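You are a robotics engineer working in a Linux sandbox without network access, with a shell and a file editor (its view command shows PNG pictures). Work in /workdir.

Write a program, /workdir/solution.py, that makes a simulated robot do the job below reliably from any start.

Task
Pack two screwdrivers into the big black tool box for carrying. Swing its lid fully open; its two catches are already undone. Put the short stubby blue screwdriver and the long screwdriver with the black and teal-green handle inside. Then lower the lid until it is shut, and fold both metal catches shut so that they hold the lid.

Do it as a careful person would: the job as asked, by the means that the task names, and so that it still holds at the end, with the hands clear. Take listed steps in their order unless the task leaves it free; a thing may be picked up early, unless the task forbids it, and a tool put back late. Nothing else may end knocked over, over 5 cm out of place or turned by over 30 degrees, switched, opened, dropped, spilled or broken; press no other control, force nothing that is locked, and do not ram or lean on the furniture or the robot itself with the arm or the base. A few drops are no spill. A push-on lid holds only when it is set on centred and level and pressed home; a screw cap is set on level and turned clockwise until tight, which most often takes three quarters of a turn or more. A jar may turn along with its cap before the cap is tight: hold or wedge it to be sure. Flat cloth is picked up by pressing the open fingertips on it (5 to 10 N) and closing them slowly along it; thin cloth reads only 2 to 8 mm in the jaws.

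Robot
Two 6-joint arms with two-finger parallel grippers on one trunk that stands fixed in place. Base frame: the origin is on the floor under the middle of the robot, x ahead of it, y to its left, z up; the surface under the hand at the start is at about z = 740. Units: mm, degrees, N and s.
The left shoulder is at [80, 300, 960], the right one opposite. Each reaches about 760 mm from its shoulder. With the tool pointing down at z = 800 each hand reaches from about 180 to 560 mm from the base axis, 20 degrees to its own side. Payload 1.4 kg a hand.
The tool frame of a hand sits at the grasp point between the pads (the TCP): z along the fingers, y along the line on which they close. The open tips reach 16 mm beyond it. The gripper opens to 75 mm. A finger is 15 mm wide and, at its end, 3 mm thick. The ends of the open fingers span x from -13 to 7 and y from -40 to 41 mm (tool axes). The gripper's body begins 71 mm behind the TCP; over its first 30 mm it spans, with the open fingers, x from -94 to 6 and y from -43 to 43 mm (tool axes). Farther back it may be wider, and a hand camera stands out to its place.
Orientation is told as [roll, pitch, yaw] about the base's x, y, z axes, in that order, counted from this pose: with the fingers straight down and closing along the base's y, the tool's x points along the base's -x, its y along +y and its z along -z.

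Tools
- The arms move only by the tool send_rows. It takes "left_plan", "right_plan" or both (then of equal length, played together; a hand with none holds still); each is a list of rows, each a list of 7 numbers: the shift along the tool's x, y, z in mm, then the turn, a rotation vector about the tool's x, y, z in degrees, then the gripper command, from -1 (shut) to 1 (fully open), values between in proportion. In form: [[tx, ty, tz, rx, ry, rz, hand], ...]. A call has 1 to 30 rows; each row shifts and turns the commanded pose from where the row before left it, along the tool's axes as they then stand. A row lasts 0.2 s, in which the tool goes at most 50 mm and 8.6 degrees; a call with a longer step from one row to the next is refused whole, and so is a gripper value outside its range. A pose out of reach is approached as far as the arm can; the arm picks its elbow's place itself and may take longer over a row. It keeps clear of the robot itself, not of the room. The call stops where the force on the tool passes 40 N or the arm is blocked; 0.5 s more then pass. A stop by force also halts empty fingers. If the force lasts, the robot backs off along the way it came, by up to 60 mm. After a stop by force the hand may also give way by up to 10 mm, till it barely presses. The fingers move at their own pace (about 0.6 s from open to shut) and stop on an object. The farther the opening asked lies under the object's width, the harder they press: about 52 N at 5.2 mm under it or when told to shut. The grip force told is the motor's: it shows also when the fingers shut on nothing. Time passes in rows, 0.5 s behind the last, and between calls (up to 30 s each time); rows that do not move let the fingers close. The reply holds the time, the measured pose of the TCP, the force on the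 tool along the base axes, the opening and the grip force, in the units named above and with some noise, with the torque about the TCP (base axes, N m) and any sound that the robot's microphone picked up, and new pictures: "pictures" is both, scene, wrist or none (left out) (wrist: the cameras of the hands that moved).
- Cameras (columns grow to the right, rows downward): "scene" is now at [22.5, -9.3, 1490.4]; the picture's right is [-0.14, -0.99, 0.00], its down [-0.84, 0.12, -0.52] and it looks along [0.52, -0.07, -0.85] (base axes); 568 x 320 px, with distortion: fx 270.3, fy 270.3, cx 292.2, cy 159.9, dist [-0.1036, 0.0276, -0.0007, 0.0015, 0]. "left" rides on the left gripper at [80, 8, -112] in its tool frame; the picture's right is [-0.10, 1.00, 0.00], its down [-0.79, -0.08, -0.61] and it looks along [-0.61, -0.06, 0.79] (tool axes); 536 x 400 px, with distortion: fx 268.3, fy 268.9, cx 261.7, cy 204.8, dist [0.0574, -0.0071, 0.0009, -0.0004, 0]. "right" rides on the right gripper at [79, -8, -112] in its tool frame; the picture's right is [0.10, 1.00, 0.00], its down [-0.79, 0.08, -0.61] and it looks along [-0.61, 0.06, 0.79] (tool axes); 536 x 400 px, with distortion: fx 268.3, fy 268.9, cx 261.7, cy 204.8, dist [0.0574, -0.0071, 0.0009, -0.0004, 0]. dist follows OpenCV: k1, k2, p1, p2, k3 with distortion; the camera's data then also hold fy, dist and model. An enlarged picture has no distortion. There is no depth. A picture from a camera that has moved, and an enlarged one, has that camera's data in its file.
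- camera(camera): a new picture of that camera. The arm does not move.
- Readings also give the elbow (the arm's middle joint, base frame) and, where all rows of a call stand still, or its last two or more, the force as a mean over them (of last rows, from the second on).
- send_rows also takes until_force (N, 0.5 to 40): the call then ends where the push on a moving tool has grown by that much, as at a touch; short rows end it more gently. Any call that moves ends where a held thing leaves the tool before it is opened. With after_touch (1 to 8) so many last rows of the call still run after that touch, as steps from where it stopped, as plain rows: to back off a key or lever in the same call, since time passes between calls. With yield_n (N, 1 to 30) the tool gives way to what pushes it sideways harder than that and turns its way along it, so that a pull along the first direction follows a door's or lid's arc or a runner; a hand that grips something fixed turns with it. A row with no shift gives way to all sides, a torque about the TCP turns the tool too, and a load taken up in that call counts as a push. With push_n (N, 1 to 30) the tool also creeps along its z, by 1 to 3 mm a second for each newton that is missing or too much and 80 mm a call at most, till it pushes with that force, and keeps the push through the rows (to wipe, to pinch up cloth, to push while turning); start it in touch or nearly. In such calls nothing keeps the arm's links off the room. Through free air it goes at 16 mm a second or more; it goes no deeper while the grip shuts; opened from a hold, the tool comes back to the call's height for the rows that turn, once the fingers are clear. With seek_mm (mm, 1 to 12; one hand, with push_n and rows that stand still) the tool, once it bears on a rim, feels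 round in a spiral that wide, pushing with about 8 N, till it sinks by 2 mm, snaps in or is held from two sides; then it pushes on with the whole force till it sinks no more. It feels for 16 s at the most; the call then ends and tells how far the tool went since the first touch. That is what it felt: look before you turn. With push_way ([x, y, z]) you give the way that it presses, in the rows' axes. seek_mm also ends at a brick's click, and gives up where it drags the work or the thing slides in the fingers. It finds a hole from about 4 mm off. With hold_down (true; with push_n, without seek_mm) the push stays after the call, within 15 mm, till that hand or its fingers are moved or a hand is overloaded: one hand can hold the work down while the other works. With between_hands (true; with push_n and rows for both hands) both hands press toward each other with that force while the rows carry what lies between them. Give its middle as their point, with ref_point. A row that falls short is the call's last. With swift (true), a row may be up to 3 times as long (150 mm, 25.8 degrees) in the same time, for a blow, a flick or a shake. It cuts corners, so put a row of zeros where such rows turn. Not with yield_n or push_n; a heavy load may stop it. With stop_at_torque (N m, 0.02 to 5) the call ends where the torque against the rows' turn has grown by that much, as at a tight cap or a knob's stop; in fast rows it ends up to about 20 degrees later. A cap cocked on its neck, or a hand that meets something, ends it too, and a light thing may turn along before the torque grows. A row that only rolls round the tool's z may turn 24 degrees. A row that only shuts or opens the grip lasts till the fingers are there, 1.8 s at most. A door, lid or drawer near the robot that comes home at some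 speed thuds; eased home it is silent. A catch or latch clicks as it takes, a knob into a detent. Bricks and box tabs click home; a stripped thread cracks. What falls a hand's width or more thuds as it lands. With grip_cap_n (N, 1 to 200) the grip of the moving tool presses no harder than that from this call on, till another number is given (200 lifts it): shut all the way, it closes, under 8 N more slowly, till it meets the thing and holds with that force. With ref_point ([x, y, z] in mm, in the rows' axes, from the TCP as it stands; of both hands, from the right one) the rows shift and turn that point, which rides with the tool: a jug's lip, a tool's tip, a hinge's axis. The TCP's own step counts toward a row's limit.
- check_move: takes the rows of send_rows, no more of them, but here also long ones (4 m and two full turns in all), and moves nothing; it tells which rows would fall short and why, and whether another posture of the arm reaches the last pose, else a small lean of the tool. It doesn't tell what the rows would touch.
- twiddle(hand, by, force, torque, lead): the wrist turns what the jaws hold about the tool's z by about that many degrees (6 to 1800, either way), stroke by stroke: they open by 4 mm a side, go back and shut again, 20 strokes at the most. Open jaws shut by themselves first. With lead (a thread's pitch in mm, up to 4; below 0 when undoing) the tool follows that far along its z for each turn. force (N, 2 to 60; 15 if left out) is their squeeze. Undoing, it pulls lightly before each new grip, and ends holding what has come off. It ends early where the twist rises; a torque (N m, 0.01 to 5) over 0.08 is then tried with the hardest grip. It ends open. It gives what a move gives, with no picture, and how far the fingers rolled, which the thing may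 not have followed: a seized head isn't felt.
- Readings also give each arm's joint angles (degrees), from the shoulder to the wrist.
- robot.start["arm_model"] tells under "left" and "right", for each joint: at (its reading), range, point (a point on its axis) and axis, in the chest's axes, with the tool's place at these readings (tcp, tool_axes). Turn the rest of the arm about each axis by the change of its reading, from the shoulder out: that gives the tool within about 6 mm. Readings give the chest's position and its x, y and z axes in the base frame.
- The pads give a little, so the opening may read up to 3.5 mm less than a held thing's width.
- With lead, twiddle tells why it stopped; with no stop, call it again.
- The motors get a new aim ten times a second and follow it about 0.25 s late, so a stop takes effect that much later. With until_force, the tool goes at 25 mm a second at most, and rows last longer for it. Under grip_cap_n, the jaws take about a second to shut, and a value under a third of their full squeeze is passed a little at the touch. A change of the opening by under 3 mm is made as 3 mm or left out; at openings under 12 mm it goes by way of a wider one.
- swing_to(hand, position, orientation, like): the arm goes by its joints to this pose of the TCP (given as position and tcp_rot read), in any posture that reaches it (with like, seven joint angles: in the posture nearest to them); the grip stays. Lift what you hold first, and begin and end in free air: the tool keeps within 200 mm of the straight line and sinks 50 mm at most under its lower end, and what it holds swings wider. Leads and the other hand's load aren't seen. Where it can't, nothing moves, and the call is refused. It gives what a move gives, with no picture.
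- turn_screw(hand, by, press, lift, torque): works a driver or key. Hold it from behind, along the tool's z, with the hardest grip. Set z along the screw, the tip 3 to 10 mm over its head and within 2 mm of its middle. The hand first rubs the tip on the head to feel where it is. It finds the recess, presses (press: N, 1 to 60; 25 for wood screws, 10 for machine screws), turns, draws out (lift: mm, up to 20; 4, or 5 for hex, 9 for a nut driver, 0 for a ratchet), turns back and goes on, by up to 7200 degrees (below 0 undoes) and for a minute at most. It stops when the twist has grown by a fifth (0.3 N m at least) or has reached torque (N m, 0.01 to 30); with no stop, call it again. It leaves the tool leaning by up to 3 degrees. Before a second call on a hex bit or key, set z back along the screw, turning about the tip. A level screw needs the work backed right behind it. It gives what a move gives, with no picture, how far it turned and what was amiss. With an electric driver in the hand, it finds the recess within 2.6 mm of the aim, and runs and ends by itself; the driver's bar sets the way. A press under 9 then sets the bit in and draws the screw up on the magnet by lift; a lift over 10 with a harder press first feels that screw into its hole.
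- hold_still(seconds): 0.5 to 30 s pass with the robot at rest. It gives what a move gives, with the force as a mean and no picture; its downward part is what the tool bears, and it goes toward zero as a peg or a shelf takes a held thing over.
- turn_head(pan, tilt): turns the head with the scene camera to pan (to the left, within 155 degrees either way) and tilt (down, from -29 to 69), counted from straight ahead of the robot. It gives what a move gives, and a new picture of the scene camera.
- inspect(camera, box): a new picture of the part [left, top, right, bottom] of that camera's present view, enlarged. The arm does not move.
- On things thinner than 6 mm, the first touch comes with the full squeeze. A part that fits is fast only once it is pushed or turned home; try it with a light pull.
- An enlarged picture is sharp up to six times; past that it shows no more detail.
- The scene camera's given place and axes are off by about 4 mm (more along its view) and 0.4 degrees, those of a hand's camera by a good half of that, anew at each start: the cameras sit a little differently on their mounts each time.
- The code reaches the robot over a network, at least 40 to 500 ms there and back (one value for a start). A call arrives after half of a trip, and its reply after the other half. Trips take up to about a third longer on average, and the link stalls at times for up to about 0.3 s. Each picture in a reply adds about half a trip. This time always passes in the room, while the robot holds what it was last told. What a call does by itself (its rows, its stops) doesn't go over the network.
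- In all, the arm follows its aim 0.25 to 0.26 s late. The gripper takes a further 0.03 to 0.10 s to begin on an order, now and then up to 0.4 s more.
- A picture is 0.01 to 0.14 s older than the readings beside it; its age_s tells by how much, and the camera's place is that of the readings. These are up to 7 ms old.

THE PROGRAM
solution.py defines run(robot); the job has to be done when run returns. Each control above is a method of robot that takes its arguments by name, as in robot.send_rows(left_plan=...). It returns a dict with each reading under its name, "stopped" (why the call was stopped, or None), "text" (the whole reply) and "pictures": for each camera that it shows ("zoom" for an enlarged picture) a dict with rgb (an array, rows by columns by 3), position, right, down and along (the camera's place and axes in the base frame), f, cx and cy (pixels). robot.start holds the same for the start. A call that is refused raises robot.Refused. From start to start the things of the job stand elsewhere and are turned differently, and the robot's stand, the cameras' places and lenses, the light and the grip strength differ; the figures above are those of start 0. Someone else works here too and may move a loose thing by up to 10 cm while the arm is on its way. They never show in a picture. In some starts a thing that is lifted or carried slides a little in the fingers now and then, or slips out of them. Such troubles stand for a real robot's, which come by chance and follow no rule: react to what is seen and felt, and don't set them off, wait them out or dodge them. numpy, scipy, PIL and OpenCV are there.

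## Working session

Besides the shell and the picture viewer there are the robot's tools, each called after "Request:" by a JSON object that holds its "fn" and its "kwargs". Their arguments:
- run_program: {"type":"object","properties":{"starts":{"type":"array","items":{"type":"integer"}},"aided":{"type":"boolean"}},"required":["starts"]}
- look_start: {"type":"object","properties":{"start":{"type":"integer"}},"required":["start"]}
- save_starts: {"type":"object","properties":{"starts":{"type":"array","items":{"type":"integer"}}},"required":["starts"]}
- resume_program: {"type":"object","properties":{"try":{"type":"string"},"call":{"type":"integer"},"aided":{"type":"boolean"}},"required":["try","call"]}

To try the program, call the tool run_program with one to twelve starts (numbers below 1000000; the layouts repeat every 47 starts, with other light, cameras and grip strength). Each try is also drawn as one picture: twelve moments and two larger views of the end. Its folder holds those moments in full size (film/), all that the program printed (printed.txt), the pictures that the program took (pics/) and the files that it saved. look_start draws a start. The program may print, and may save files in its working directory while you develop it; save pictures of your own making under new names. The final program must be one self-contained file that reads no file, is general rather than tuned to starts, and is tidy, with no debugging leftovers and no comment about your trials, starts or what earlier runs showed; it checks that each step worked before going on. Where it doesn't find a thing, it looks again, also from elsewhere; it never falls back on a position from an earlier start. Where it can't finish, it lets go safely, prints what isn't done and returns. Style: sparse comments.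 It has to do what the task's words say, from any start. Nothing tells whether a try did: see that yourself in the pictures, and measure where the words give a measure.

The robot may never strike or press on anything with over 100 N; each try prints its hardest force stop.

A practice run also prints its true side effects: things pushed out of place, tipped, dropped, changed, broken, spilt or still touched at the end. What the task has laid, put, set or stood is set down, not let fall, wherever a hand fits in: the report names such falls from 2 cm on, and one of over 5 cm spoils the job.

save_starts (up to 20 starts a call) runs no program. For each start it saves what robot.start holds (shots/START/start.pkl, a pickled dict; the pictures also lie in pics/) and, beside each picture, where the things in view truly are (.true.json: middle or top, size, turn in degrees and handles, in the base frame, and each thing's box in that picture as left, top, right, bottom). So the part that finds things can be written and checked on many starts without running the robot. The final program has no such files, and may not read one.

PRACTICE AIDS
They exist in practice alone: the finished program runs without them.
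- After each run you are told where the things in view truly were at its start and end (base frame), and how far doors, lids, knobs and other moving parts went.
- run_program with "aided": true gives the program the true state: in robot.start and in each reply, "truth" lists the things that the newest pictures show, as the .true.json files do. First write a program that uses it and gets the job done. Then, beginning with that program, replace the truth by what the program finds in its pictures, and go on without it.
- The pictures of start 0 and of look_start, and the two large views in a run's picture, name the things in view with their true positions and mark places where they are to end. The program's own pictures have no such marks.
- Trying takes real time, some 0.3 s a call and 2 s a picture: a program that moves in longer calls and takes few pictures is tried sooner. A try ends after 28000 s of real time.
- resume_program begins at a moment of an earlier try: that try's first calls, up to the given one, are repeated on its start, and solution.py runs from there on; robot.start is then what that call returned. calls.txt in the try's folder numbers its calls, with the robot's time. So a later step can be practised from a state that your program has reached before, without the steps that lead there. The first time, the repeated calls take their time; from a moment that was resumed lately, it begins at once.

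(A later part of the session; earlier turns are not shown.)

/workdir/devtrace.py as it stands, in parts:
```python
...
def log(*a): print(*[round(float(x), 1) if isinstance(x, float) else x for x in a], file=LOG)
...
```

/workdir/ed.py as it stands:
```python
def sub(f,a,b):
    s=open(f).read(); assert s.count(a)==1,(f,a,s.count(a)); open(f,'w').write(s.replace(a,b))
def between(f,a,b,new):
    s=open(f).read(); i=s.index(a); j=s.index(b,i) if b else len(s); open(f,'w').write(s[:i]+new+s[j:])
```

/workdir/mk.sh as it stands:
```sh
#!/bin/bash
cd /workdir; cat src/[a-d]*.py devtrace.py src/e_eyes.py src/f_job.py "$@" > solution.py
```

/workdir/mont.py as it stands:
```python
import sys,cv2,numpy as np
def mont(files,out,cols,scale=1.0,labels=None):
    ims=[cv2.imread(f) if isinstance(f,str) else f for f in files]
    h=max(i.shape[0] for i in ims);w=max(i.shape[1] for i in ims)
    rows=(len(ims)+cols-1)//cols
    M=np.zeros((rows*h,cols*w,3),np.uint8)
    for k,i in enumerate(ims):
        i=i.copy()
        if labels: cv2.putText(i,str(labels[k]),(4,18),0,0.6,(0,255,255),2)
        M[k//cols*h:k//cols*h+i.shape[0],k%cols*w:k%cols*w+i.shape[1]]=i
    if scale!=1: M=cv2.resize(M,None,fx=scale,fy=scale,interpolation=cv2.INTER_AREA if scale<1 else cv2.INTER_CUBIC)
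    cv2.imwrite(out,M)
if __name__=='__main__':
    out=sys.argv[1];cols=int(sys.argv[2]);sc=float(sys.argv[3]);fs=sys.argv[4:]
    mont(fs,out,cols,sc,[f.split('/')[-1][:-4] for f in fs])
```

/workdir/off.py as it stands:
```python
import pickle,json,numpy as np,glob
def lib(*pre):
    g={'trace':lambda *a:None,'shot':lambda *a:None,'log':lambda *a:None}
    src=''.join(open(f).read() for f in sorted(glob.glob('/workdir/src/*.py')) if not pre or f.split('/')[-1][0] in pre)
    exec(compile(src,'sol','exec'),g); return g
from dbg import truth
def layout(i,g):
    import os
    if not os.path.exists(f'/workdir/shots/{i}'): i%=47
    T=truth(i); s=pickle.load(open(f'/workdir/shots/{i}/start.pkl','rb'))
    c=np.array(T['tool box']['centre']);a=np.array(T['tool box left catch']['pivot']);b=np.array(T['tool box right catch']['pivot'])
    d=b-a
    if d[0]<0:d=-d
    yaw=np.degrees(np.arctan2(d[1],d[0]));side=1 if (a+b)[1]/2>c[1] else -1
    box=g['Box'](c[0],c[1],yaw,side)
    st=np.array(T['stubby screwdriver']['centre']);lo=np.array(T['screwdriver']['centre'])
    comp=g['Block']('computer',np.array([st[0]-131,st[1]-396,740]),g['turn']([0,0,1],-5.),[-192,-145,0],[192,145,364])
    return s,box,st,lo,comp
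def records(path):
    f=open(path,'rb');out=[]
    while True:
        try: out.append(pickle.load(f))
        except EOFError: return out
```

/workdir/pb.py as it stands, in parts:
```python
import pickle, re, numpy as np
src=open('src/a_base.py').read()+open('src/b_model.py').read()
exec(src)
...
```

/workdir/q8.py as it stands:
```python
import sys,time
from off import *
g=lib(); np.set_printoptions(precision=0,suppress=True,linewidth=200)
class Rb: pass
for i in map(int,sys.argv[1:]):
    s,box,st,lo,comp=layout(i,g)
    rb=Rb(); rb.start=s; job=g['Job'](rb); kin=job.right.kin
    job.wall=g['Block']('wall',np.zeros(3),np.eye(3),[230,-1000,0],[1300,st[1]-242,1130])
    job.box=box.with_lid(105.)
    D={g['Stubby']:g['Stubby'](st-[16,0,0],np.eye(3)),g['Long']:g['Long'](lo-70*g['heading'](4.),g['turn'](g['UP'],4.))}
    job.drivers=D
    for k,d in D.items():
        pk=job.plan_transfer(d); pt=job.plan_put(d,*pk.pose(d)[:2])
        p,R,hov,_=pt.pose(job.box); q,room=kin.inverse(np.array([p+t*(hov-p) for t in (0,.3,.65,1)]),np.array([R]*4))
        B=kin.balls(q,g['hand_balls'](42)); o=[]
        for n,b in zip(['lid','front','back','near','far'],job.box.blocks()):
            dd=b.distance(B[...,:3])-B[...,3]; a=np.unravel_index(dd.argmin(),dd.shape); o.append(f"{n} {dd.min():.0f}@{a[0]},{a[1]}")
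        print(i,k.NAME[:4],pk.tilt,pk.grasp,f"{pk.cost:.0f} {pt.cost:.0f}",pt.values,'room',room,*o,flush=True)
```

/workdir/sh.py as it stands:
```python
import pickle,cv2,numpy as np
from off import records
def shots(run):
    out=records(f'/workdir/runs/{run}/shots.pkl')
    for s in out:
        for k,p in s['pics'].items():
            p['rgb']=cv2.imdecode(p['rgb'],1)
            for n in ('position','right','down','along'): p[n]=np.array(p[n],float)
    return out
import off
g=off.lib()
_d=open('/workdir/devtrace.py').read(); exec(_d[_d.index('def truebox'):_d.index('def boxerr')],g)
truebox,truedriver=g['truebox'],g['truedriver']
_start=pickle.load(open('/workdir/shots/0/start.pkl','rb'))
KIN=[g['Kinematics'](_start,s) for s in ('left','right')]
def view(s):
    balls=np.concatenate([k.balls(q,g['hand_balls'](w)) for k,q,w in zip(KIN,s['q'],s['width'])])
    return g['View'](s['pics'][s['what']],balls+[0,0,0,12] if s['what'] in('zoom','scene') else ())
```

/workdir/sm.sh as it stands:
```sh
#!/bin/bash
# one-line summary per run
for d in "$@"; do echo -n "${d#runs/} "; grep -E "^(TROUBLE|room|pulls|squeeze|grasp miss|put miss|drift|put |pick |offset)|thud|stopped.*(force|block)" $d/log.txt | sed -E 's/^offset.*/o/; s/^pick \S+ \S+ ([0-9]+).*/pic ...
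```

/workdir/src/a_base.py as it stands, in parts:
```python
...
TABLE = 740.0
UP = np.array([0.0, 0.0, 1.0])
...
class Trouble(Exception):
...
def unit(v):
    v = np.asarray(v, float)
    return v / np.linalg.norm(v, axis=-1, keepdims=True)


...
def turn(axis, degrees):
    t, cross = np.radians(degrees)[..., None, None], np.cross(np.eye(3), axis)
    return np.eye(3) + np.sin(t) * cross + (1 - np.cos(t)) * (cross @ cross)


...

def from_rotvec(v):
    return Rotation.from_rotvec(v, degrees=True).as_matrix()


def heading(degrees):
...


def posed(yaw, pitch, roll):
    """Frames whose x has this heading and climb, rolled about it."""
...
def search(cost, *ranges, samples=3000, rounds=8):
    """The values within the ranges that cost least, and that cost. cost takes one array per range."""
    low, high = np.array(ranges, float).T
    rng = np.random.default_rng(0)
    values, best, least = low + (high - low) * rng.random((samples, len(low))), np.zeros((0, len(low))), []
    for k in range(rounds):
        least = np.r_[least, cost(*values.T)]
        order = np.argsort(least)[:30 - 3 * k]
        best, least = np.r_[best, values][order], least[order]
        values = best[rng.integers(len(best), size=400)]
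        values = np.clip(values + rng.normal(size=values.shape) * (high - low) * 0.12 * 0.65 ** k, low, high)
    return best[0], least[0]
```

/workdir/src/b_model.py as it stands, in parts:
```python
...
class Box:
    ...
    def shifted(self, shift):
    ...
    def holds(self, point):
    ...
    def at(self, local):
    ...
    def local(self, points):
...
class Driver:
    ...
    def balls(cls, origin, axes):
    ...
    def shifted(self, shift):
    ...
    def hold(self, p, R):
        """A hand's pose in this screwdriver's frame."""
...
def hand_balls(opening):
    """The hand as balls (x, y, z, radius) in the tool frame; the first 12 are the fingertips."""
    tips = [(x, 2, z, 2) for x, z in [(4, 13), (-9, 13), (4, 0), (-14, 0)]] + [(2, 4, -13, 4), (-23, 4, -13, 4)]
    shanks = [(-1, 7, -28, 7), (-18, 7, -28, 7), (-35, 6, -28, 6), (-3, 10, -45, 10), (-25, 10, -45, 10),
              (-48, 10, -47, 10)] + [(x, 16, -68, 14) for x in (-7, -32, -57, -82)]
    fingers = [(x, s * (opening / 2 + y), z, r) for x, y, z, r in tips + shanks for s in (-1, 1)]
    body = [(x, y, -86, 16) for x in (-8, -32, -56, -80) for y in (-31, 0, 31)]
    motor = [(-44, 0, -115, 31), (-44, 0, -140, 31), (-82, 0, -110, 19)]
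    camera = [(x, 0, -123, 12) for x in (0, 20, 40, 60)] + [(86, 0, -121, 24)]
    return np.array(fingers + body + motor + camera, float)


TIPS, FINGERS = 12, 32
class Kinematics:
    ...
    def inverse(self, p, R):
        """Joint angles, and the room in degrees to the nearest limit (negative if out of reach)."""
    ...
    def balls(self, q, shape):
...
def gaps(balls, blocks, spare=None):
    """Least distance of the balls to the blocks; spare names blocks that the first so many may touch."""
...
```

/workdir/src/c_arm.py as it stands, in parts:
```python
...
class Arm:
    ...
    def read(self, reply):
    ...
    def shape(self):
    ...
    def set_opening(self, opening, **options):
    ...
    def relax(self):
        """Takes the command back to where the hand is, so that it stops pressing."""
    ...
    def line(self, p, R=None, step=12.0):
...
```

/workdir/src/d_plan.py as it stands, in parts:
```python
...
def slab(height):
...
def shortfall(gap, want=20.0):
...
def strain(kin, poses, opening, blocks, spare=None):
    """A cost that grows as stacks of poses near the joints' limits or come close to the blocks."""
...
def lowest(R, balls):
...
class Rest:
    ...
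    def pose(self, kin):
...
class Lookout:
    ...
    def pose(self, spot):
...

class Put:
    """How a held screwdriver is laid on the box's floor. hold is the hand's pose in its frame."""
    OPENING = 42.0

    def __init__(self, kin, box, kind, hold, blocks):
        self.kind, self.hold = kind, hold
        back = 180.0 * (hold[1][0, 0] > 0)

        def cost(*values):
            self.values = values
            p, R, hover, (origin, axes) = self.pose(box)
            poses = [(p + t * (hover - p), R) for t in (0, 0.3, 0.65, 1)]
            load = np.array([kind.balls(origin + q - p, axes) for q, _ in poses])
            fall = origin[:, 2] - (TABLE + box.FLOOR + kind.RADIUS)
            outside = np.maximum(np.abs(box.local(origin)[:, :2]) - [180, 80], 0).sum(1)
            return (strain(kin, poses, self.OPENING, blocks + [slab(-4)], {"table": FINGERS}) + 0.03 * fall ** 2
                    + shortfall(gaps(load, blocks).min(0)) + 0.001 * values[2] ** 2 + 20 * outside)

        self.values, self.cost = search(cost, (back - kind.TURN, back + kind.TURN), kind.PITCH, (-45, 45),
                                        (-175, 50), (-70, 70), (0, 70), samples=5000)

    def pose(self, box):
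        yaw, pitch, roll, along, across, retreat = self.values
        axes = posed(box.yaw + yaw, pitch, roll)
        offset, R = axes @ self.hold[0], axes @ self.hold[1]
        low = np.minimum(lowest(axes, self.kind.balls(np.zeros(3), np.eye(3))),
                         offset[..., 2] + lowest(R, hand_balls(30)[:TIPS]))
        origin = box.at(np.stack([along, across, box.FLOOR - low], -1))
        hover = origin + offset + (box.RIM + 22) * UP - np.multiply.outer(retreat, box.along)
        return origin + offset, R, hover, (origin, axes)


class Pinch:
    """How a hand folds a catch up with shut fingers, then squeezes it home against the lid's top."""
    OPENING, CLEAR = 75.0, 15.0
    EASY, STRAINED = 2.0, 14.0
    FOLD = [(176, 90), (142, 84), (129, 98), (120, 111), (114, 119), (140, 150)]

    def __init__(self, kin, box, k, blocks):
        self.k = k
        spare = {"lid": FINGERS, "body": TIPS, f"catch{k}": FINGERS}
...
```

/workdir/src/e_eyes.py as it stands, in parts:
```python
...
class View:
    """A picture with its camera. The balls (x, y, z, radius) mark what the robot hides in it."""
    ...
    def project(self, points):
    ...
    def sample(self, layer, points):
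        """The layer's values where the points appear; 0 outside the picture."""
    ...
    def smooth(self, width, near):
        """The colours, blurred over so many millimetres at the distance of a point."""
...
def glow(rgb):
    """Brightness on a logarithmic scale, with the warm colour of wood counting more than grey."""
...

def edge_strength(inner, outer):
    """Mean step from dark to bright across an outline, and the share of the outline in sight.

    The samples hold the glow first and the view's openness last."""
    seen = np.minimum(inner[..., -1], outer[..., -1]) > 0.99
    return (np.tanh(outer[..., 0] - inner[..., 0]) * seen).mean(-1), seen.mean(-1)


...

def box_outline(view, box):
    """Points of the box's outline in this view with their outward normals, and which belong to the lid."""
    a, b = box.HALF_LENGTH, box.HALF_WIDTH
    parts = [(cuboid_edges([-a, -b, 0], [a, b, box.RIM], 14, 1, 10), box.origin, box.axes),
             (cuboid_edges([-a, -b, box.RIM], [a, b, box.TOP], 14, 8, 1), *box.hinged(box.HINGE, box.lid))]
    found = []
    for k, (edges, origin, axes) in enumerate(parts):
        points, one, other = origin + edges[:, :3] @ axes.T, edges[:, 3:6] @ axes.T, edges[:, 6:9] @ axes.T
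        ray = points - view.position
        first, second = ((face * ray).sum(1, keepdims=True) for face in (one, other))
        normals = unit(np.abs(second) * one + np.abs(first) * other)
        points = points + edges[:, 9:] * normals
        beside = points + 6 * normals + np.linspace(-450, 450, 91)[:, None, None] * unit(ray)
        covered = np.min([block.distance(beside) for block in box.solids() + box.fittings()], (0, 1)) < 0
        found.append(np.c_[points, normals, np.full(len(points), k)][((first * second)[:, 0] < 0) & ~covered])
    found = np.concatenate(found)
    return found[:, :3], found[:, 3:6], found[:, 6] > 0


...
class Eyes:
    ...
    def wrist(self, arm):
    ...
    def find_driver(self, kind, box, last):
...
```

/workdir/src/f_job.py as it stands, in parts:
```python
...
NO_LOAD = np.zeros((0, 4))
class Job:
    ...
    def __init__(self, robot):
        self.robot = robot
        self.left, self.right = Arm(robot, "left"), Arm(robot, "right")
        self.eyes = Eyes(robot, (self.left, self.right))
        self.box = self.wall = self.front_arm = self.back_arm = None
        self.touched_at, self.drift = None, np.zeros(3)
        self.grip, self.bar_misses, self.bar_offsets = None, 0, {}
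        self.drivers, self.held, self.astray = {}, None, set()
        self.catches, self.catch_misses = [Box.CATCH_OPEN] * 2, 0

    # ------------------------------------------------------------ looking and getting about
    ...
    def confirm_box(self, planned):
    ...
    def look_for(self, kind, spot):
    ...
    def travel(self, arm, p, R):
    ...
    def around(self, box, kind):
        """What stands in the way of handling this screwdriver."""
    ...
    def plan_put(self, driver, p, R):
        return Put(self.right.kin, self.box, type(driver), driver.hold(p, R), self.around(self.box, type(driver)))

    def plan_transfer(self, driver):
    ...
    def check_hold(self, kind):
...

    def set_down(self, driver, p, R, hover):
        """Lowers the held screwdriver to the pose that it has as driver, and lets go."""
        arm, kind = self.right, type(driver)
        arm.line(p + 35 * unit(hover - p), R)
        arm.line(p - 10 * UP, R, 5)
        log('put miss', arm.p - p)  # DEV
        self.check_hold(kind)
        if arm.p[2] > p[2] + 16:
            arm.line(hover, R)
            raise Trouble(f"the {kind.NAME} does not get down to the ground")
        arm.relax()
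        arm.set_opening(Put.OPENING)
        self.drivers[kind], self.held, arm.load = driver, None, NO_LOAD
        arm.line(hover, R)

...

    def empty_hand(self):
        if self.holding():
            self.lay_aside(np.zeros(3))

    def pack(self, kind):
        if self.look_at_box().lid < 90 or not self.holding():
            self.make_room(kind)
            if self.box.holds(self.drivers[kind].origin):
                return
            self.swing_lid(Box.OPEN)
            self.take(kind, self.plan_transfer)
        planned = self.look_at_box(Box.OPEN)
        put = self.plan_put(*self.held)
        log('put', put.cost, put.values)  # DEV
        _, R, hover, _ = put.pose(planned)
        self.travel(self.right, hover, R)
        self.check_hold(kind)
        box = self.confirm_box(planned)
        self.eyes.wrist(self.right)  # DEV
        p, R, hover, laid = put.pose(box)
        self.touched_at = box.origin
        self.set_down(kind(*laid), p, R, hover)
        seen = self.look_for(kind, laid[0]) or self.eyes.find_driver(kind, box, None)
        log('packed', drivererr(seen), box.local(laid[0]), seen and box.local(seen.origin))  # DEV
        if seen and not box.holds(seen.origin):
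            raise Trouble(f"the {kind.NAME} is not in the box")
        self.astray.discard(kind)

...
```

```bash
cd /workdir && python - <<'EOF'
from ed import *
p='src/d_plan.py'
between(p,'class Put:','class Pinch','''class Put:
    """How a held screwdriver is laid on the box's floor. hold is the hand's pose in its frame."""
    OPENING = 42.0

    def __init__(self, kin, box, kind, hold, blocks):
        self.kind, self.hold = kind, hold
        back = 180.0 * (hold[1][0, 0] > 0)

        def cost(*values):
            self.values = values
            origin, _ = self.laid(box)
            poses = self.way(box, (0, 0.3, 0.65, 1))
            load = np.array([kind.balls(p - R @ (hold[0] @ hold[1]), R @ hold[1].T) for p, R in poses])
            fall = origin[:, 2] - (TABLE + box.FLOOR + kind.RADIUS)
            outside = np.maximum(np.abs(box.local(origin)[:, :2]) - [180, 80], 0).sum(1)
            return (strain(kin, poses, self.OPENING, blocks + [slab(-4)], {"table": FINGERS}) + 0.03 * fall ** 2
                    + shortfall(gaps(load, blocks).min(0)) + 0.001 * (values[2] ** 2 + values[6] ** 2) + 20 * outside)

        self.values, self.cost = search(cost, (back - kind.TURN, back + kind.TURN), kind.PITCH, (-45, 45),
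                                        (-175, 50), (-70, 70), (0, 90), (0, 35), samples=5000)

    def laid(self, box):
        """The screwdriver's origin and axes as it meets the floor."""
        yaw, pitch, roll, along, across = self.values[:5]
        axes = posed(box.yaw + yaw, pitch, roll)
        low = np.minimum(lowest(axes, self.kind.balls(np.zeros(3), np.eye(3))),
                         (axes @ self.hold[0])[..., 2] + lowest(axes @ self.hold[1], hand_balls(30)[:TIPS]))
        return box.at(np.stack([along, across, box.FLOOR - low], -1)), axes

    def way(self, box, shares):
        """The hand's poses from the floor (0) to above the rim (1), where it may tilt more to reach."""
        (origin, axes), (retreat, rear) = self.laid(box), self.values[5:]
        p, R = origin + axes @ self.hold[0], axes @ self.hold[1]
        rise = (box.RIM + 22) * UP - np.multiply.outer(retreat, box.along)
        return [(p + t * rise, turn(heading(-55), t * rear) @ R) for t in shares]


''')
s=open('q8.py').read()
s=s.replace("p,R,hov,_=pt.pose(job.box); q,room=kin.inverse(np.array([p+t*(hov-p) for t in (0,.3,.65,1)]),np.array([R]*4))","q,room=kin.inverse(*map(np.array,zip(*pt.way(job.box,(0,.3,.65,1)))))").replace("'room',room,","'room',room,q[0],")
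open('q8.py','w').write(s)
EOF
export OMP_NUM_THREADS=1; python q8.py 3 4 10 11 13 > /tmp/a.txt & python q8.py 15 16 19 32 42 > /tmp/b.txt; wait; cat /tmp/a.txt /tmp/b.txt | sed 's/\. */ /g; s/  */ /g'
```

```text
3 stub 37 0 0 2 25 [ -11 3 -1 -131 -24 15 6 ] room [10 13 14 12 ] [ 41 71 45 32 -26 40 ] lid 22@0,30 front 71@0,25 back 15@0,30 near -2@0,47 far 292@0,30
3 long 37 -36 0 0 26 [ 1 1 8 -98 -6 10 6 ] room [ 8 11 11 9 ] [ 41 73 42 32 -21 41 ] lid 30@0,57 front 60@0,25 back 25@0,30 near -3@1,32 far 291@0,30
4 stub 37 0 0 17 10 [ -13 -20 -14 -146 19 7 28 ] room [ 9 25 41 50 ] [39 68 44 49 -5 57 ] lid 16@0,61 front 38@0,25 back 35@0,30 near 8@0,48 far 260@0,31
4 long 28 -36 0 0 11 [ 1 -5 0 -110 -15 0 10 ] room [15 17 18 16 ] [ 40 64 52 47 -16 43 ] lid 26@0,60 front 59@0,31 back 28@0,24 near 6@0,48 far 278@0,30
10 stub 37 0 0 12 16 [ -7 -10 -21 -146 -27 9 11 ] room [ 9 14 16 17 ] [ 42 69 44 46 -15 45 ] lid 15@0,60 front 74@0,25 back 9@0,30 near 3@0,47 far 279@0,31
10 long 28 -36 0 0 16 [ -1 -3 10 -109 -2 4 10 ] room [ 7 10 12 11 ] [ 43 71 40 45 -11 46 ] lid 18@0,60 front 57@0,25 back 26@0,30 near 3@0,47 far 279@0,31
11 stub 18 0 0 3 7 [ 48 31 -29 -31 27 3 27 ] room [ 7 20 32 40 ] [38 77 41 10 -4 -9 ] lid 18@2,57 front 12@0,31 back 14@0,51 near 13@1,51 far 202@0,2
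11 long 28 -36 0 0 12 [ 0 -5 6 -111 -16 2 15 ] room [11 17 22 25 ] [38 67 47 44 -8 33 ] lid 26@0,30 front 67@0,25 back 19@0,30 near 6@0,48 far 278@0,30
13 stub 37 0 0 1 6 [ -10 -26 2 -150 32 0 17 ] room [ 9 16 22 26 ] [44 68 44 54 -4 56 ] lid 18@0,61 front 23@0,25 back 51@0,30 near 14@0,48 far 259@0,31
13 long 0 -36 0 2 13 [ -32 4 14 -118 34 1 8 ] room [14 16 15 13 ] [44 66 51 46 -0 74 ] lid 17@0,61 front 14@0,25 back 46@1,30 near 5@0,49 far 256@0,31
15 stub 37 0 0 4 10 [ -8 -20 -10 -151 41 0 14 ] room [19 24 27 28 ] [ 53 61 57 49 -12 65 ] lid 16@0,62 front 9@0,25 back 68@0,30 near 8@0,48 far 267@0,31
15 long 0 -36 0 2 30 [ -22 5 10 -121 38 0 16 ] room [19 26 31 34 ] [51 63 57 48 -2 75 ] lid 3@0,61 front 8@0,25 back 56@1,30 near 6@0,48 far 256@0,31
16 stub 37 0 0 6 14 [ -2 -14 -11 -150 -19 3 22 ] room [ 7 19 30 39 ] [43 71 41 46 -8 40 ] lid 18@0,60 front 72@0,25 back 13@0,30 near 4@0,47 far 280@0,31
16 long 28 -36 0 0 13 [ -0 -5 8 -111 -19 0 9 ] room [ 8 10 11 9 ] [43 70 41 46 -9 40 ] lid 18@0,59 front 73@0,25 back 11@0,30 near 6@0,32 far 278@0,31
19 stub 37 0 0 8 6 [ -4 -23 -15 -149 39 5 26 ] room [11 25 39 42 ] [46 66 47 52 -5 53 ] lid 18@0,61 front 14@0,25 back 67@0,30 near 13@0,49 far 260@0,31
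19 long 18 -36 0 0 6 [ -10 -5 7 -111 30 0 10 ] room [10 13 13 11 ] [46 67 45 55 -8 59 ] lid 20@0,61 front 16@0,25 back 59@0,30 near 11@0,48 far 259@0,31
32 stub 18 0 0 11 22 [ 9 9 -20 -140 5 18 7 ] room [ 9 11 11 9 ] [ 50 70 43 44 -22 55 ] lid 17@0,60 front 44@0,25 back 40@0,30 near -0@0,47 far 287@0,30
32 long 37 -36 0 0 24 [ 0 -4 4 -104 -6 6 6 ] room [11 13 12 9 ] [ 50 68 47 43 -26 54 ] lid 19@0,60 front 54@0,25 back 32@0,30 near -1@0,34 far 290@0,30
42 stub 37 0 0 9 13 [ -2 -13 -17 -148 31 7 15 ] room [10 17 22 25 ] [ 47 68 46 47 -16 56 ] lid 19@0,61 front 19@0,25 back 64@0,30 near 4@0,48 far 279@0,31
42 long 28 -36 0 0 12 [ 0 -5 5 -110 23 0 11 ] room [10 13 15 14 ] [ 47 68 45 49 -16 54 ] lid 16@0,61 front 27@0,25 back 58@0,30 near 6@0,48 far 278@0,30
```

```bash
cd /workdir && cat > q9.py <<'EOF'
import sys,time
from sh import *
from mont import mont
globals().update({k:g[k] for k in ('turn','UP','search','glow','edge_strength','box_outline','from_rotvec','View','hand_balls','Box','norm')})
np.set_printoptions(precision=1,suppress=True,linewidth=200)
def moved(points,pivot,values):
    return (points-pivot)@from_rotvec(-values[:,3:])[:,None]+(pivot+values[:,:3])[:,None,None]
def fit_near(view,box,pivot):
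    points,normals,on_lid=box_outline(view,box)
    keep=(view.sample(view.open,points)>0.5)&((points-view.position)@view.axes[:,2]>40)&~on_lid
    points,normals=points[keep],normals[keep]
    best=np.zeros(6)
    for width,shift,twist in (10,25,6),(5,10,4),(2,5,2.5):
        layer=np.dstack([glow(view.smooth(width/2,pivot+[0,0,-200])),view.open])
        pairs=points+np.multiply.outer([-width,width],normals)
        def cost(*values):
            v=np.array(values).T
            s,seen=edge_strength(*np.moveaxis(view.sample(layer,moved(pairs,pivot,v)),1,0))
            return -s/(0.75*seen+0.25)+((v/[15,10,8,4,4,4])**2).sum(1)*0.004
        b=np.repeat([shift,twist],3)
        best,least=search(cost,*zip(best-b,best+b),samples=1500,rounds=8)
    return best,-least,points
ims=[];lab=[]
for run in sys.argv[1:]:
    run=run.split('/')[-1]; S=shots(run); n=0
    for i,s in enumerate(S):
        if s['what']!='right' or not 20<s['width'][1]<38 or S[i-1]['what']!='zoom': continue
        t=truebox(s['truth']); p,R=s['p'][1],s['R'][1]
        if not t.holds(p+[40,0,0]) or n==2: continue
        n+=1
        balls=hand_balls(s['width'][1])[:47]; balls=np.r_[balls,[[0,0,0,18]]]; balls=np.c_[p+balls[:,:3]@R.T,balls[:,3]+5]
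        v=View(s['pics']['right'],balls-[0,0,-9,0]); v.position-=9*UP
        pivot=p-80*R[:,2]; o=[]; t0=time.time()
        for d in [(0,0),(-18,5),(15,-8)]:
            b=t.shifted(d); best,sc,pts=fit_near(v,b,pivot); o+=[np.r_[best[:2]+d,best[2:]],round(sc,2)]
        print(run,i,t.side,*o,round(time.time()-t0,1),flush=True)
        im=np.clip(255*(v.rgb/255)**0.7,0,255).astype(np.uint8)[...,::-1].copy(); im[v.open==0]//=2
        for P,c in (pts-[*d,0],(0,255,0)),(moved(pts[None],pivot,best[None])[0,0],(0,0,255)):
            for x in v.project(P): cv2.circle(im,tuple(map(int,x)),2,c,-1)
        ims.append(im); lab.append(f"{run[9:]}:{i}")
mont(ims,'m.png',4,0.7,lab)
EOF
OMP_NUM_THREADS=1 python q9.py runs/034* runs/031_start10[348] runs/031_start110
```

```text
034_start105 17 1 [-1.8 -1.6  6.3  1.5 -0.3  1.5] 0.68 [-3.7  2.  -0.2  0.5 -1.3  1.2] 0.73 [-2.8  3.6  5.4  0.3 -0.4  1.4] 0.64 0.8
034_start105 25 1 [-7.3 10.  -7.7 -0.4 -4.2 -0. ] 0.74 [-3.7  9.2 -3.1 -0.8 -3.7  0.3] 0.74 [-6.6  8.1 -8.8 -0.2 -4.1  0.7] 0.66 0.4
034_start106 17 -1 [-14.9  -2.9   5.5   8.5  -0.7  -2.4] 0.49 [-14.   12.9   0.2   1.    1.6  -3.6] 0.61 [ -5.  -11.2   8.8  12.4   0.9  -3.6] 0.48 0.3
034_start106 25 -1 [ 1.8  2.2 -8.9  1.8  0.7 -2.9] 0.55 [ 1.   8.7 -0.6  0.9  0.3 -5.3] 0.52 [ 4.2 -1.5 -7.7  2.7  1.6 -2.1] 0.53 0.5
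034_start107 16 1 [ 4.4  1.3 -4.3  2.3  0.5 -0.6] 0.52 [ 2.6  7.9  2.3 -1.6 -1.3 -0.8] 0.49 [ 2.7 -1.6 -3.8  2.5  0.5  0.9] 0.52 0.5
034_start107 24 1 [-2.2  1.3  0.8  2.2 -0.6  0.8] 0.64 [-43.6   2.2  -0.5   1.7  -2.5  -0.3] 0.65 [-1.7 -3.9  0.9  2.8 -0.7  1.5] 0.64 0.3
034_start109 16 1 [-4.8  2.4 -2.6  2.5  0.3 -3. ] 0.63 [-16.1   8.2  -9.3   0.2  -3.2  -2.7] 0.51 [-4.9 -2.9 -0.8  4.   0.4 -2.3] 0.56 0.5
034_start109 20 1 [-4.4 -0.  -3.   4.4  0.3 -4.6] 0.48 [-4.   1.7 -4.6  3.4  0.3 -4.7] 0.5 [ 0.7  0.1 -1.5  5.1  1.6 -4.9] 0.47 0.6
031_start103 17 1 [ 1.7 -4.5 -0.7 -0.8  1.9  0.3] 0.59 [-14.2  -4.9  -2.   -0.4   1.2  -0.5] 0.56 [17.4 -9.   5.3 -0.6  3.3  1.4] 0.62 0.4
031_start103 25 1 [ -5.2  15.9 -16.7  -4.8  -3.8  -2.1] 0.62 [-29.1  -8.7   0.8  -2.9  -2.3  -1.1] 0.61 [  1.9   6.2 -17.2  -1.9  -3.3  -2.6] 0.55 0.4
031_start104 17 1 [10.7  2.2 -4.5 -1.   1.9 -1.5] 0.6 [-11.9  -5.4   3.5  -1.6  -0.2  -5.5] 0.62 [11.2  4.6 -5.  -1.8  1.5 -0.4] 0.57 0.5
031_start104 27 1 [-6.1  7.4 -9.2  1.5 10.8  4.3] 0.64 [-41.7   6.2  -2.1   0.3   7.6   1.5] 0.7 [20.  -8.3 -2.1  3.   7.7  0.9] 0.58 0.4
031_start108 16 -1 [-16.6  -3.3   6.3   7.7   2.8  -3.2] 0.64 [-39.2  -2.8   3.7   7.5   1.5  -2.1] 0.65 [-7.5 -3.9  7.6  7.7  3.2 -3.4] 0.62 0.4
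031_start108 28 -1 [-4.8 -0.6 -9.   0.8  1.5 -0.8] 0.73 [-21.9  12.5  -4.1  -2.   -2.3   1.7] 0.73 [-4.1  0.2 -9.7  0.7  1.3 -1.6] 0.66 0.4
031_start110 17 1 [  0.   -3.1 -15.4  -5.7   0.6   3.5] 0.54 [ -6.    5.9 -12.8  -8.1  -1.1   2.1] 0.58 [  7.9 -12.5  -9.9  -1.5   5.1   1.4] 0.48 0.4
031_start110 25 1 [ 25.1 -20.3   6.7  -4.3   5.5   6.1] 0.69 [ 11.8 -19.9   7.5  -4.7   5.4   6. ] 0.66 [  5.7 -24.7   0.5  -2.    0.    2.7] 0.71 0.2
```

View /workdir/m.png

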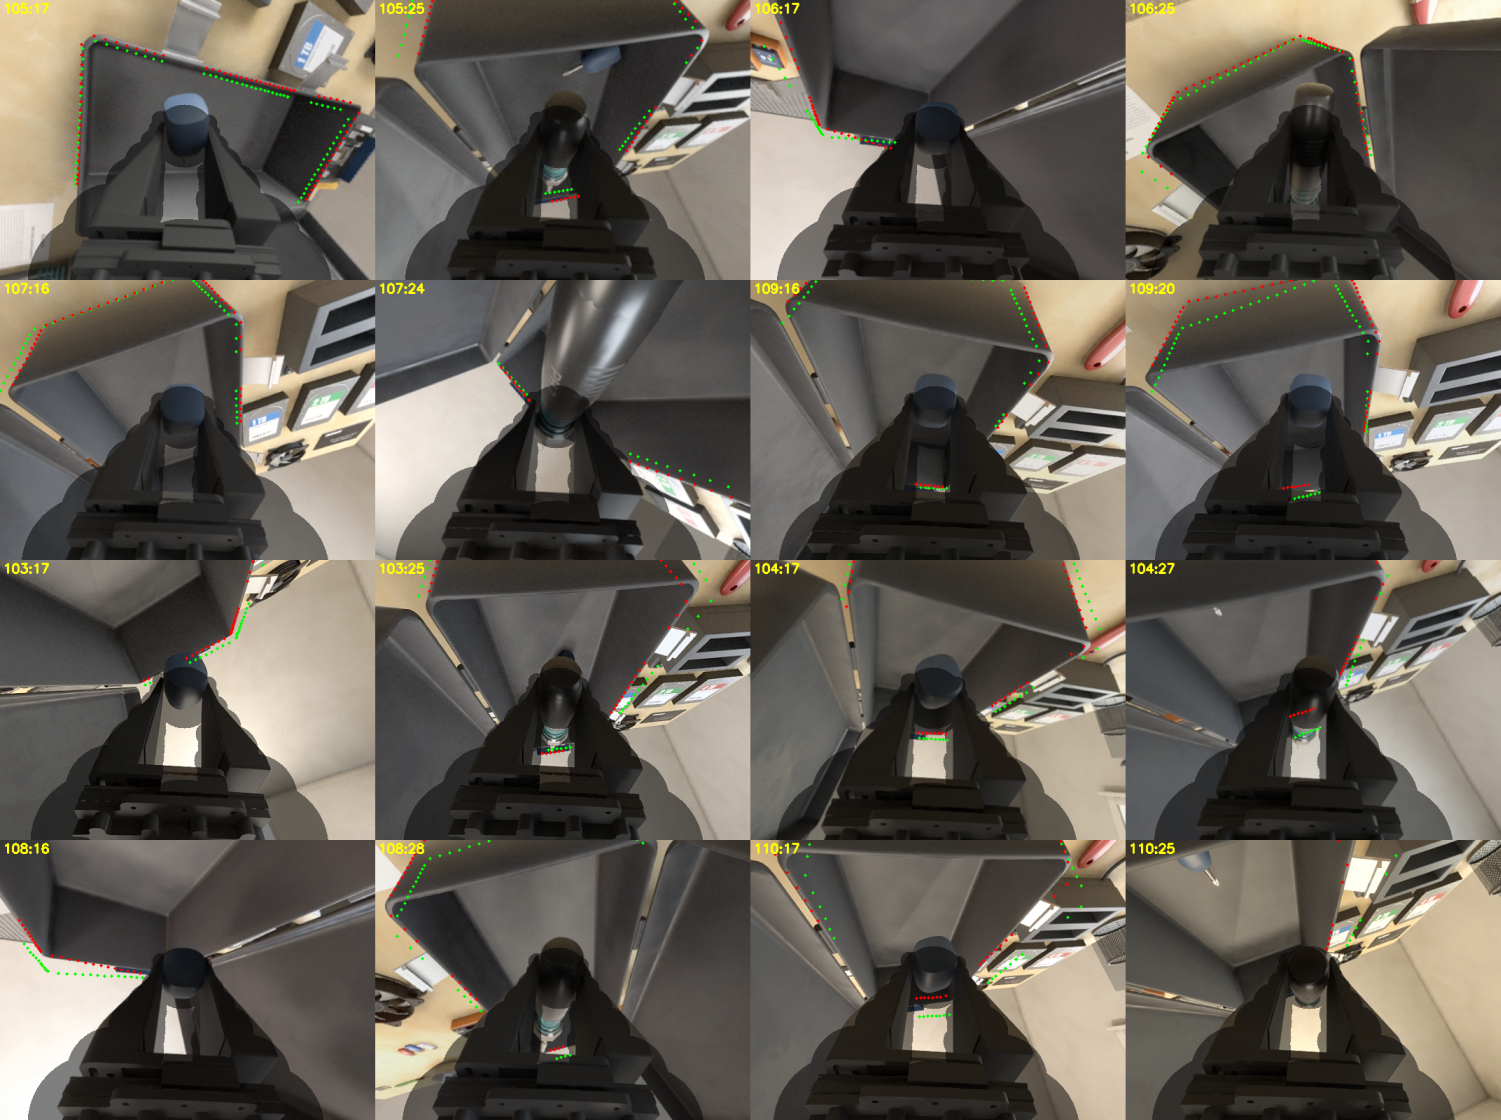

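```bash
cd /workdir && python - <<'EOF'
from ed import *
p='src/d_plan.py'
between(p,'class Put:','    def laid','''class Put:
    """How a held screwdriver is laid on the box's floor. hold is the hand's pose in its frame."""
    OPENING = 42.0

    def __init__(self, kin, box, kind, hold, blocks):
        self.kind, self.hold, self.lateral = kind, hold, unit(np.cross(box.origin - kin.base, UP))
        back, ground, spare = 180.0 * (hold[1][0, 0] > 0), [slab(-4)], {"table": FINGERS}

        def cost(*values):
            self.values = values
            origin, _ = self.laid(box)
            poses = self.way(box, (0, 0.25, 0.6, 1))
            load = np.array([kind.balls(p - R @ (hold[0] @ hold[1]), R @ hold[1].T) for p, R in poses])
            fall = origin[:, 2] - (TABLE + box.FLOOR + kind.RADIUS)
            outside = np.maximum(np.abs(box.local(origin)[:, :2]) - [180, 80], 0).sum(1)
            return (0.6 * strain(kin, poses[:1], self.OPENING, blocks + ground, spare)
                    + strain(kin, poses[1:], self.OPENING, blocks) + shortfall(gaps(load, blocks).min(0))
                    + 0.03 * fall ** 2 + 0.001 * (values[2] ** 2 + values[6] ** 2) + 20 * outside)

        self.values, self.cost = search(cost, (back - kind.TURN, back + kind.TURN), kind.PITCH, (-45, 45),
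                                        (-175, 50), (-70, 70), (-40, 80), (0, 35), samples=5000, rounds=10)

''')
sub(p,'turn(heading(-55), t * rear)','turn(self.lateral, t * rear)')
m='src/b_model.py'
sub(m,'''    body = [(x, y, -86, 16) for x in (-8, -32, -56, -80) for y in (-31, 0, 31)]
''','''    body = [(x, y, -86, 16) for x in (-8, -32, -56, -80) for y in (-31, 0, 31)]
    body += [(0, y, -77, 6) for y in (-37, 0, 37)]
''')
sub('src/a_base.py','order = np.argsort(least)[:30 - 3 * k]','order = np.argsort(least)[:max(30 - 3 * k, 6)]')
j='src/f_job.py'
sub(j,'''        self.drivers, self.held, self.astray = {}, None, set()
''','''        self.drivers, self.held, self.astray = {}, None, set()
        self.felt, self.put_misses = np.zeros(3), 0
''')
sub(j,'''        return Put(self.right.kin, self.box, type(driver), driver.hold(p, R), self.around(self.box, type(driver)))
''','''        box = self.box.shifted(self.felt)
        return Put(self.right.kin, box, type(driver), driver.hold(p, R), self.around(box, type(driver)))
''')
between(j,'    def set_down','    def empty_hand','''    def set_down(self, driver, low, near, high):
        """Lowers the held screwdriver to the pose that it has as driver, and lets go."""
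        arm, kind, (p, R) = self.right, type(driver), low
        arm.line(*near)
        arm.line(p - 10 * UP, R, 5)
        log('put miss', arm.p - p)  # DEV
        self.check_hold(kind)
        if arm.p[2] > p[2] + np.clip(6 * self.put_misses, 16, 36):
            self.put_misses += 1
            self.felt = np.clip(self.felt + self.feel_box(), -30, 30)
            log('felt', self.felt)  # DEV
            arm.line(*high)
            raise Trouble(f"the {kind.NAME} does not get down to the ground")
        arm.relax()
        arm.set_opening(Put.OPENING)
        self.drivers[kind], self.held, arm.load, self.put_misses = driver, None, NO_LOAD, 0
        arm.line(*high)

    def feel_box(self):
        """The least shift of the box that explains why the right hand gets no lower."""
        arm, blocks = self.right, self.box.shifted(self.felt).blocks()
        balls = arm.kin.balls(arm.q, arm.shape()) - [0, 0, 6, 0]

        def cost(x, y):
            return (gaps(balls - np.c_[x, y, 0 * x, 0 * x][:, None], blocks) + 5) ** 2 + 0.01 * (x ** 2 + y ** 2)

        shift, least = search(cost, (-25, 25), (-25, 25), samples=400, rounds=4)
        return np.r_[shift, 0] * (least < 60)

    def lay_aside(self, shift):
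        driver, p, R = self.held
        low, near, high = ((p + shift + rise * unit(UP - R[:, 2]), R) for rise in (0, 35, 70))
        self.travel(self.right, *high)
        self.set_down(driver.shifted(shift), low, near, high)

''')
between(j,'        _, R, hover, _ = put.pose(planned)','        log(\'packed\'','''        self.travel(self.right, *put.way(planned.shifted(self.felt), [1])[0])
        self.check_hold(kind)
        self.touched_at = self.confirm_box(planned).origin
        self.eyes.wrist(self.right)  # DEV
        box = self.box.shifted(self.felt)
        laid = put.laid(box)
        self.set_down(kind(*laid), *put.way(box, (0, 0.25, 1)))
        seen = self.look_for(kind, laid[0]) or self.eyes.find_driver(kind, box, None)
''')
EOF
export OMP_NUM_THREADS=1; sed -i 's/(0,.3,.65,1)/(0,.25,.6,1)/; s/o.append(f"{n} {dd.min():.0f}@{a\[0\]},{a\[1\]}")/o.append(f"{n} {dd[0].min():.0f}\/{dd[1:].min():.0f}")/' q8.py; python q8.py 3 4 10 11 13 > /tmp/a.txt & python q8.py 15 16 19 32 42 > /tmp/b.txt; wait; cat /tmp/a.txt /tmp/b.txt | sed 's/\. */ /g; s/  */ /g'
```

```text
3 stub 28 0 0 4 23 [ 6 4 -8 -140 -17 -40 15 ] room [ 8 10 11 9 ] [ 39 71 42 36 -15 39 ] lid 20/19 front 72/74 back 17/15 near -3/9 far 286/279
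3 long 37 -36 0 0 22 [ 10 -5 11 -101 7 -30 19 ] room [ 3 8 14 17 ] [ 39 76 31 40 -10 35 ] lid 17/17 front 58/65 back 29/27 near -2/14 far 275/277
4 stub 37 0 0 17 6 [ -12 -22 -11 -148 31 -15 11 ] room [ 9 11 12 9 ] [39 69 44 47 -3 58 ] lid 16/20 front 30/35 back 42/43 near 10/17 far 261/264
4 long 18 -36 0 0 7 [ -13 -5 16 -110 30 -38 15 ] room [ 8 10 11 10 ] [39 70 42 48 -3 61 ] lid 18/20 front 25/30 back 45/44 near 7/19 far 260/258
10 stub 37 0 0 12 11 [ -3 -11 -20 -148 -17 -36 15 ] room [ 7 9 10 9 ] [ 42 71 40 47 -12 42 ] lid 15/18 front 66/69 back 21/20 near 4/15 far 278/276
10 long 28 -36 0 0 12 [ 4 -3 6 -109 -12 -14 12 ] room [ 7 10 11 11 ] [ 42 71 41 46 -12 40 ] lid 16/21 front 66/70 back 22/20 near 4/13 far 277/279
11 stub 18 0 0 3 5 [-28 32 10 -13 4 -30 18 ] room [ 6 9 12 13 ] [ 38 79 38 13 -28 51 ] lid 17/20 front 19/19 back 14/19 near 14/21 far 188/172
11 long 28 -36 0 0 9 [ 3 -4 5 -110 -8 -25 13 ] room [10 11 12 9 ] [39 68 45 44 -8 31 ] lid 35/32 front 60/64 back 27/26 near 5/17 far 277/277
13 stub 37 0 0 1 5 [ -6 -24 -4 -151 11 -3 11 ] room [ 9 12 13 12 ] [44 68 44 57 -7 47 ] lid 19/25 front 37/41 back 47/50 near 12/20 far 265/270
13 long 0 -36 0 2 12 [ -27 5 13 -116 36 -32 18 ] room [ 9 13 17 19 ] [44 70 44 51 0 70 ] lid 14/18 front 12/16 back 52/49 near 5/15 far 253/251
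15 stub 9 0 0 4 7 [ 3 10 -14 -150 21 -22 6 ] room [23 22 17 9 ] [ 54 59 62 47 -16 56 ] lid 20/21 front 23/25 back 65/64 near 6/18 far 278/276
15 long 9 0 0 1 27 [ 33 5 -26 -121 -35 -22 19 ] room [10 16 22 25 ] [ 54 70 46 63 -30 24 ] lid 13/20 front 22/27 back 33/31 near -6/14 far 252/255
16 stub 18 0 0 5 10 [ 9 5 -9 -146 -13 -37 16 ] room [ 8 10 11 10 ] [43 71 41 44 -7 35 ] lid 20/21 front 67/71 back 21/19 near 3/16 far 276/274
16 long 28 -36 0 0 11 [ 6 -3 8 -109 -11 -19 12 ] room [ 9 11 12 10 ] [43 70 43 42 -8 34 ] lid 20/24 front 68/72 back 19/18 near 3/14 far 276/277
19 stub 37 0 0 8 4 [ -10 -23 -20 -150 24 -13 15 ] room [10 13 16 16 ] [46 67 45 57 -9 57 ] lid 19/23 front 22/29 back 55/58 near 14/20 far 260/264
19 long 18 -36 0 0 5 [ -5 -5 5 -111 26 -4 16 ] room [ 9 14 19 22 ] [46 68 44 57 -8 54 ] lid 19/24 front 20/26 back 61/62 near 11/21 far 260/267
32 stub 18 0 0 11 18 [ 15 8 -19 -140 15 -18 11 ] room [ 6 8 10 8 ] [ 49 72 38 45 -18 49 ] lid 14/17 front 37/41 back 51/49 near -0/12 far 279/280
32 long 37 -36 0 0 17 [ 7 -5 7 -103 23 -37 15 ] room [ 7 10 12 12 ] [ 50 72 40 43 -21 48 ] lid 18/17 front 34/40 back 52/50 near -1/15 far 280/278
42 stub 37 0 0 9 10 [ -3 -12 -26 -149 -5 -36 18 ] room [ 9 14 18 20 ] [ 47 68 44 55 -20 53 ] lid 15/18 front 43/48 back 44/40 near 5/16 far 280/279
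42 long 28 -36 0 0 8 [ 0 -5 5 -111 25 -33 15 ] room [ 8 11 13 12 ] [ 47 69 43 51 -16 54 ] lid 17/19 front 25/30 back 61/61 near 6/18 far 278/277
```

```bash
cd /workdir && ./mk.sh && python -c "import ast;ast.parse(open('solution.py').read())" && sed -i 's/|drift|put |/|drift|felt|put |/' sm.sh
```

```text
(no output)
```

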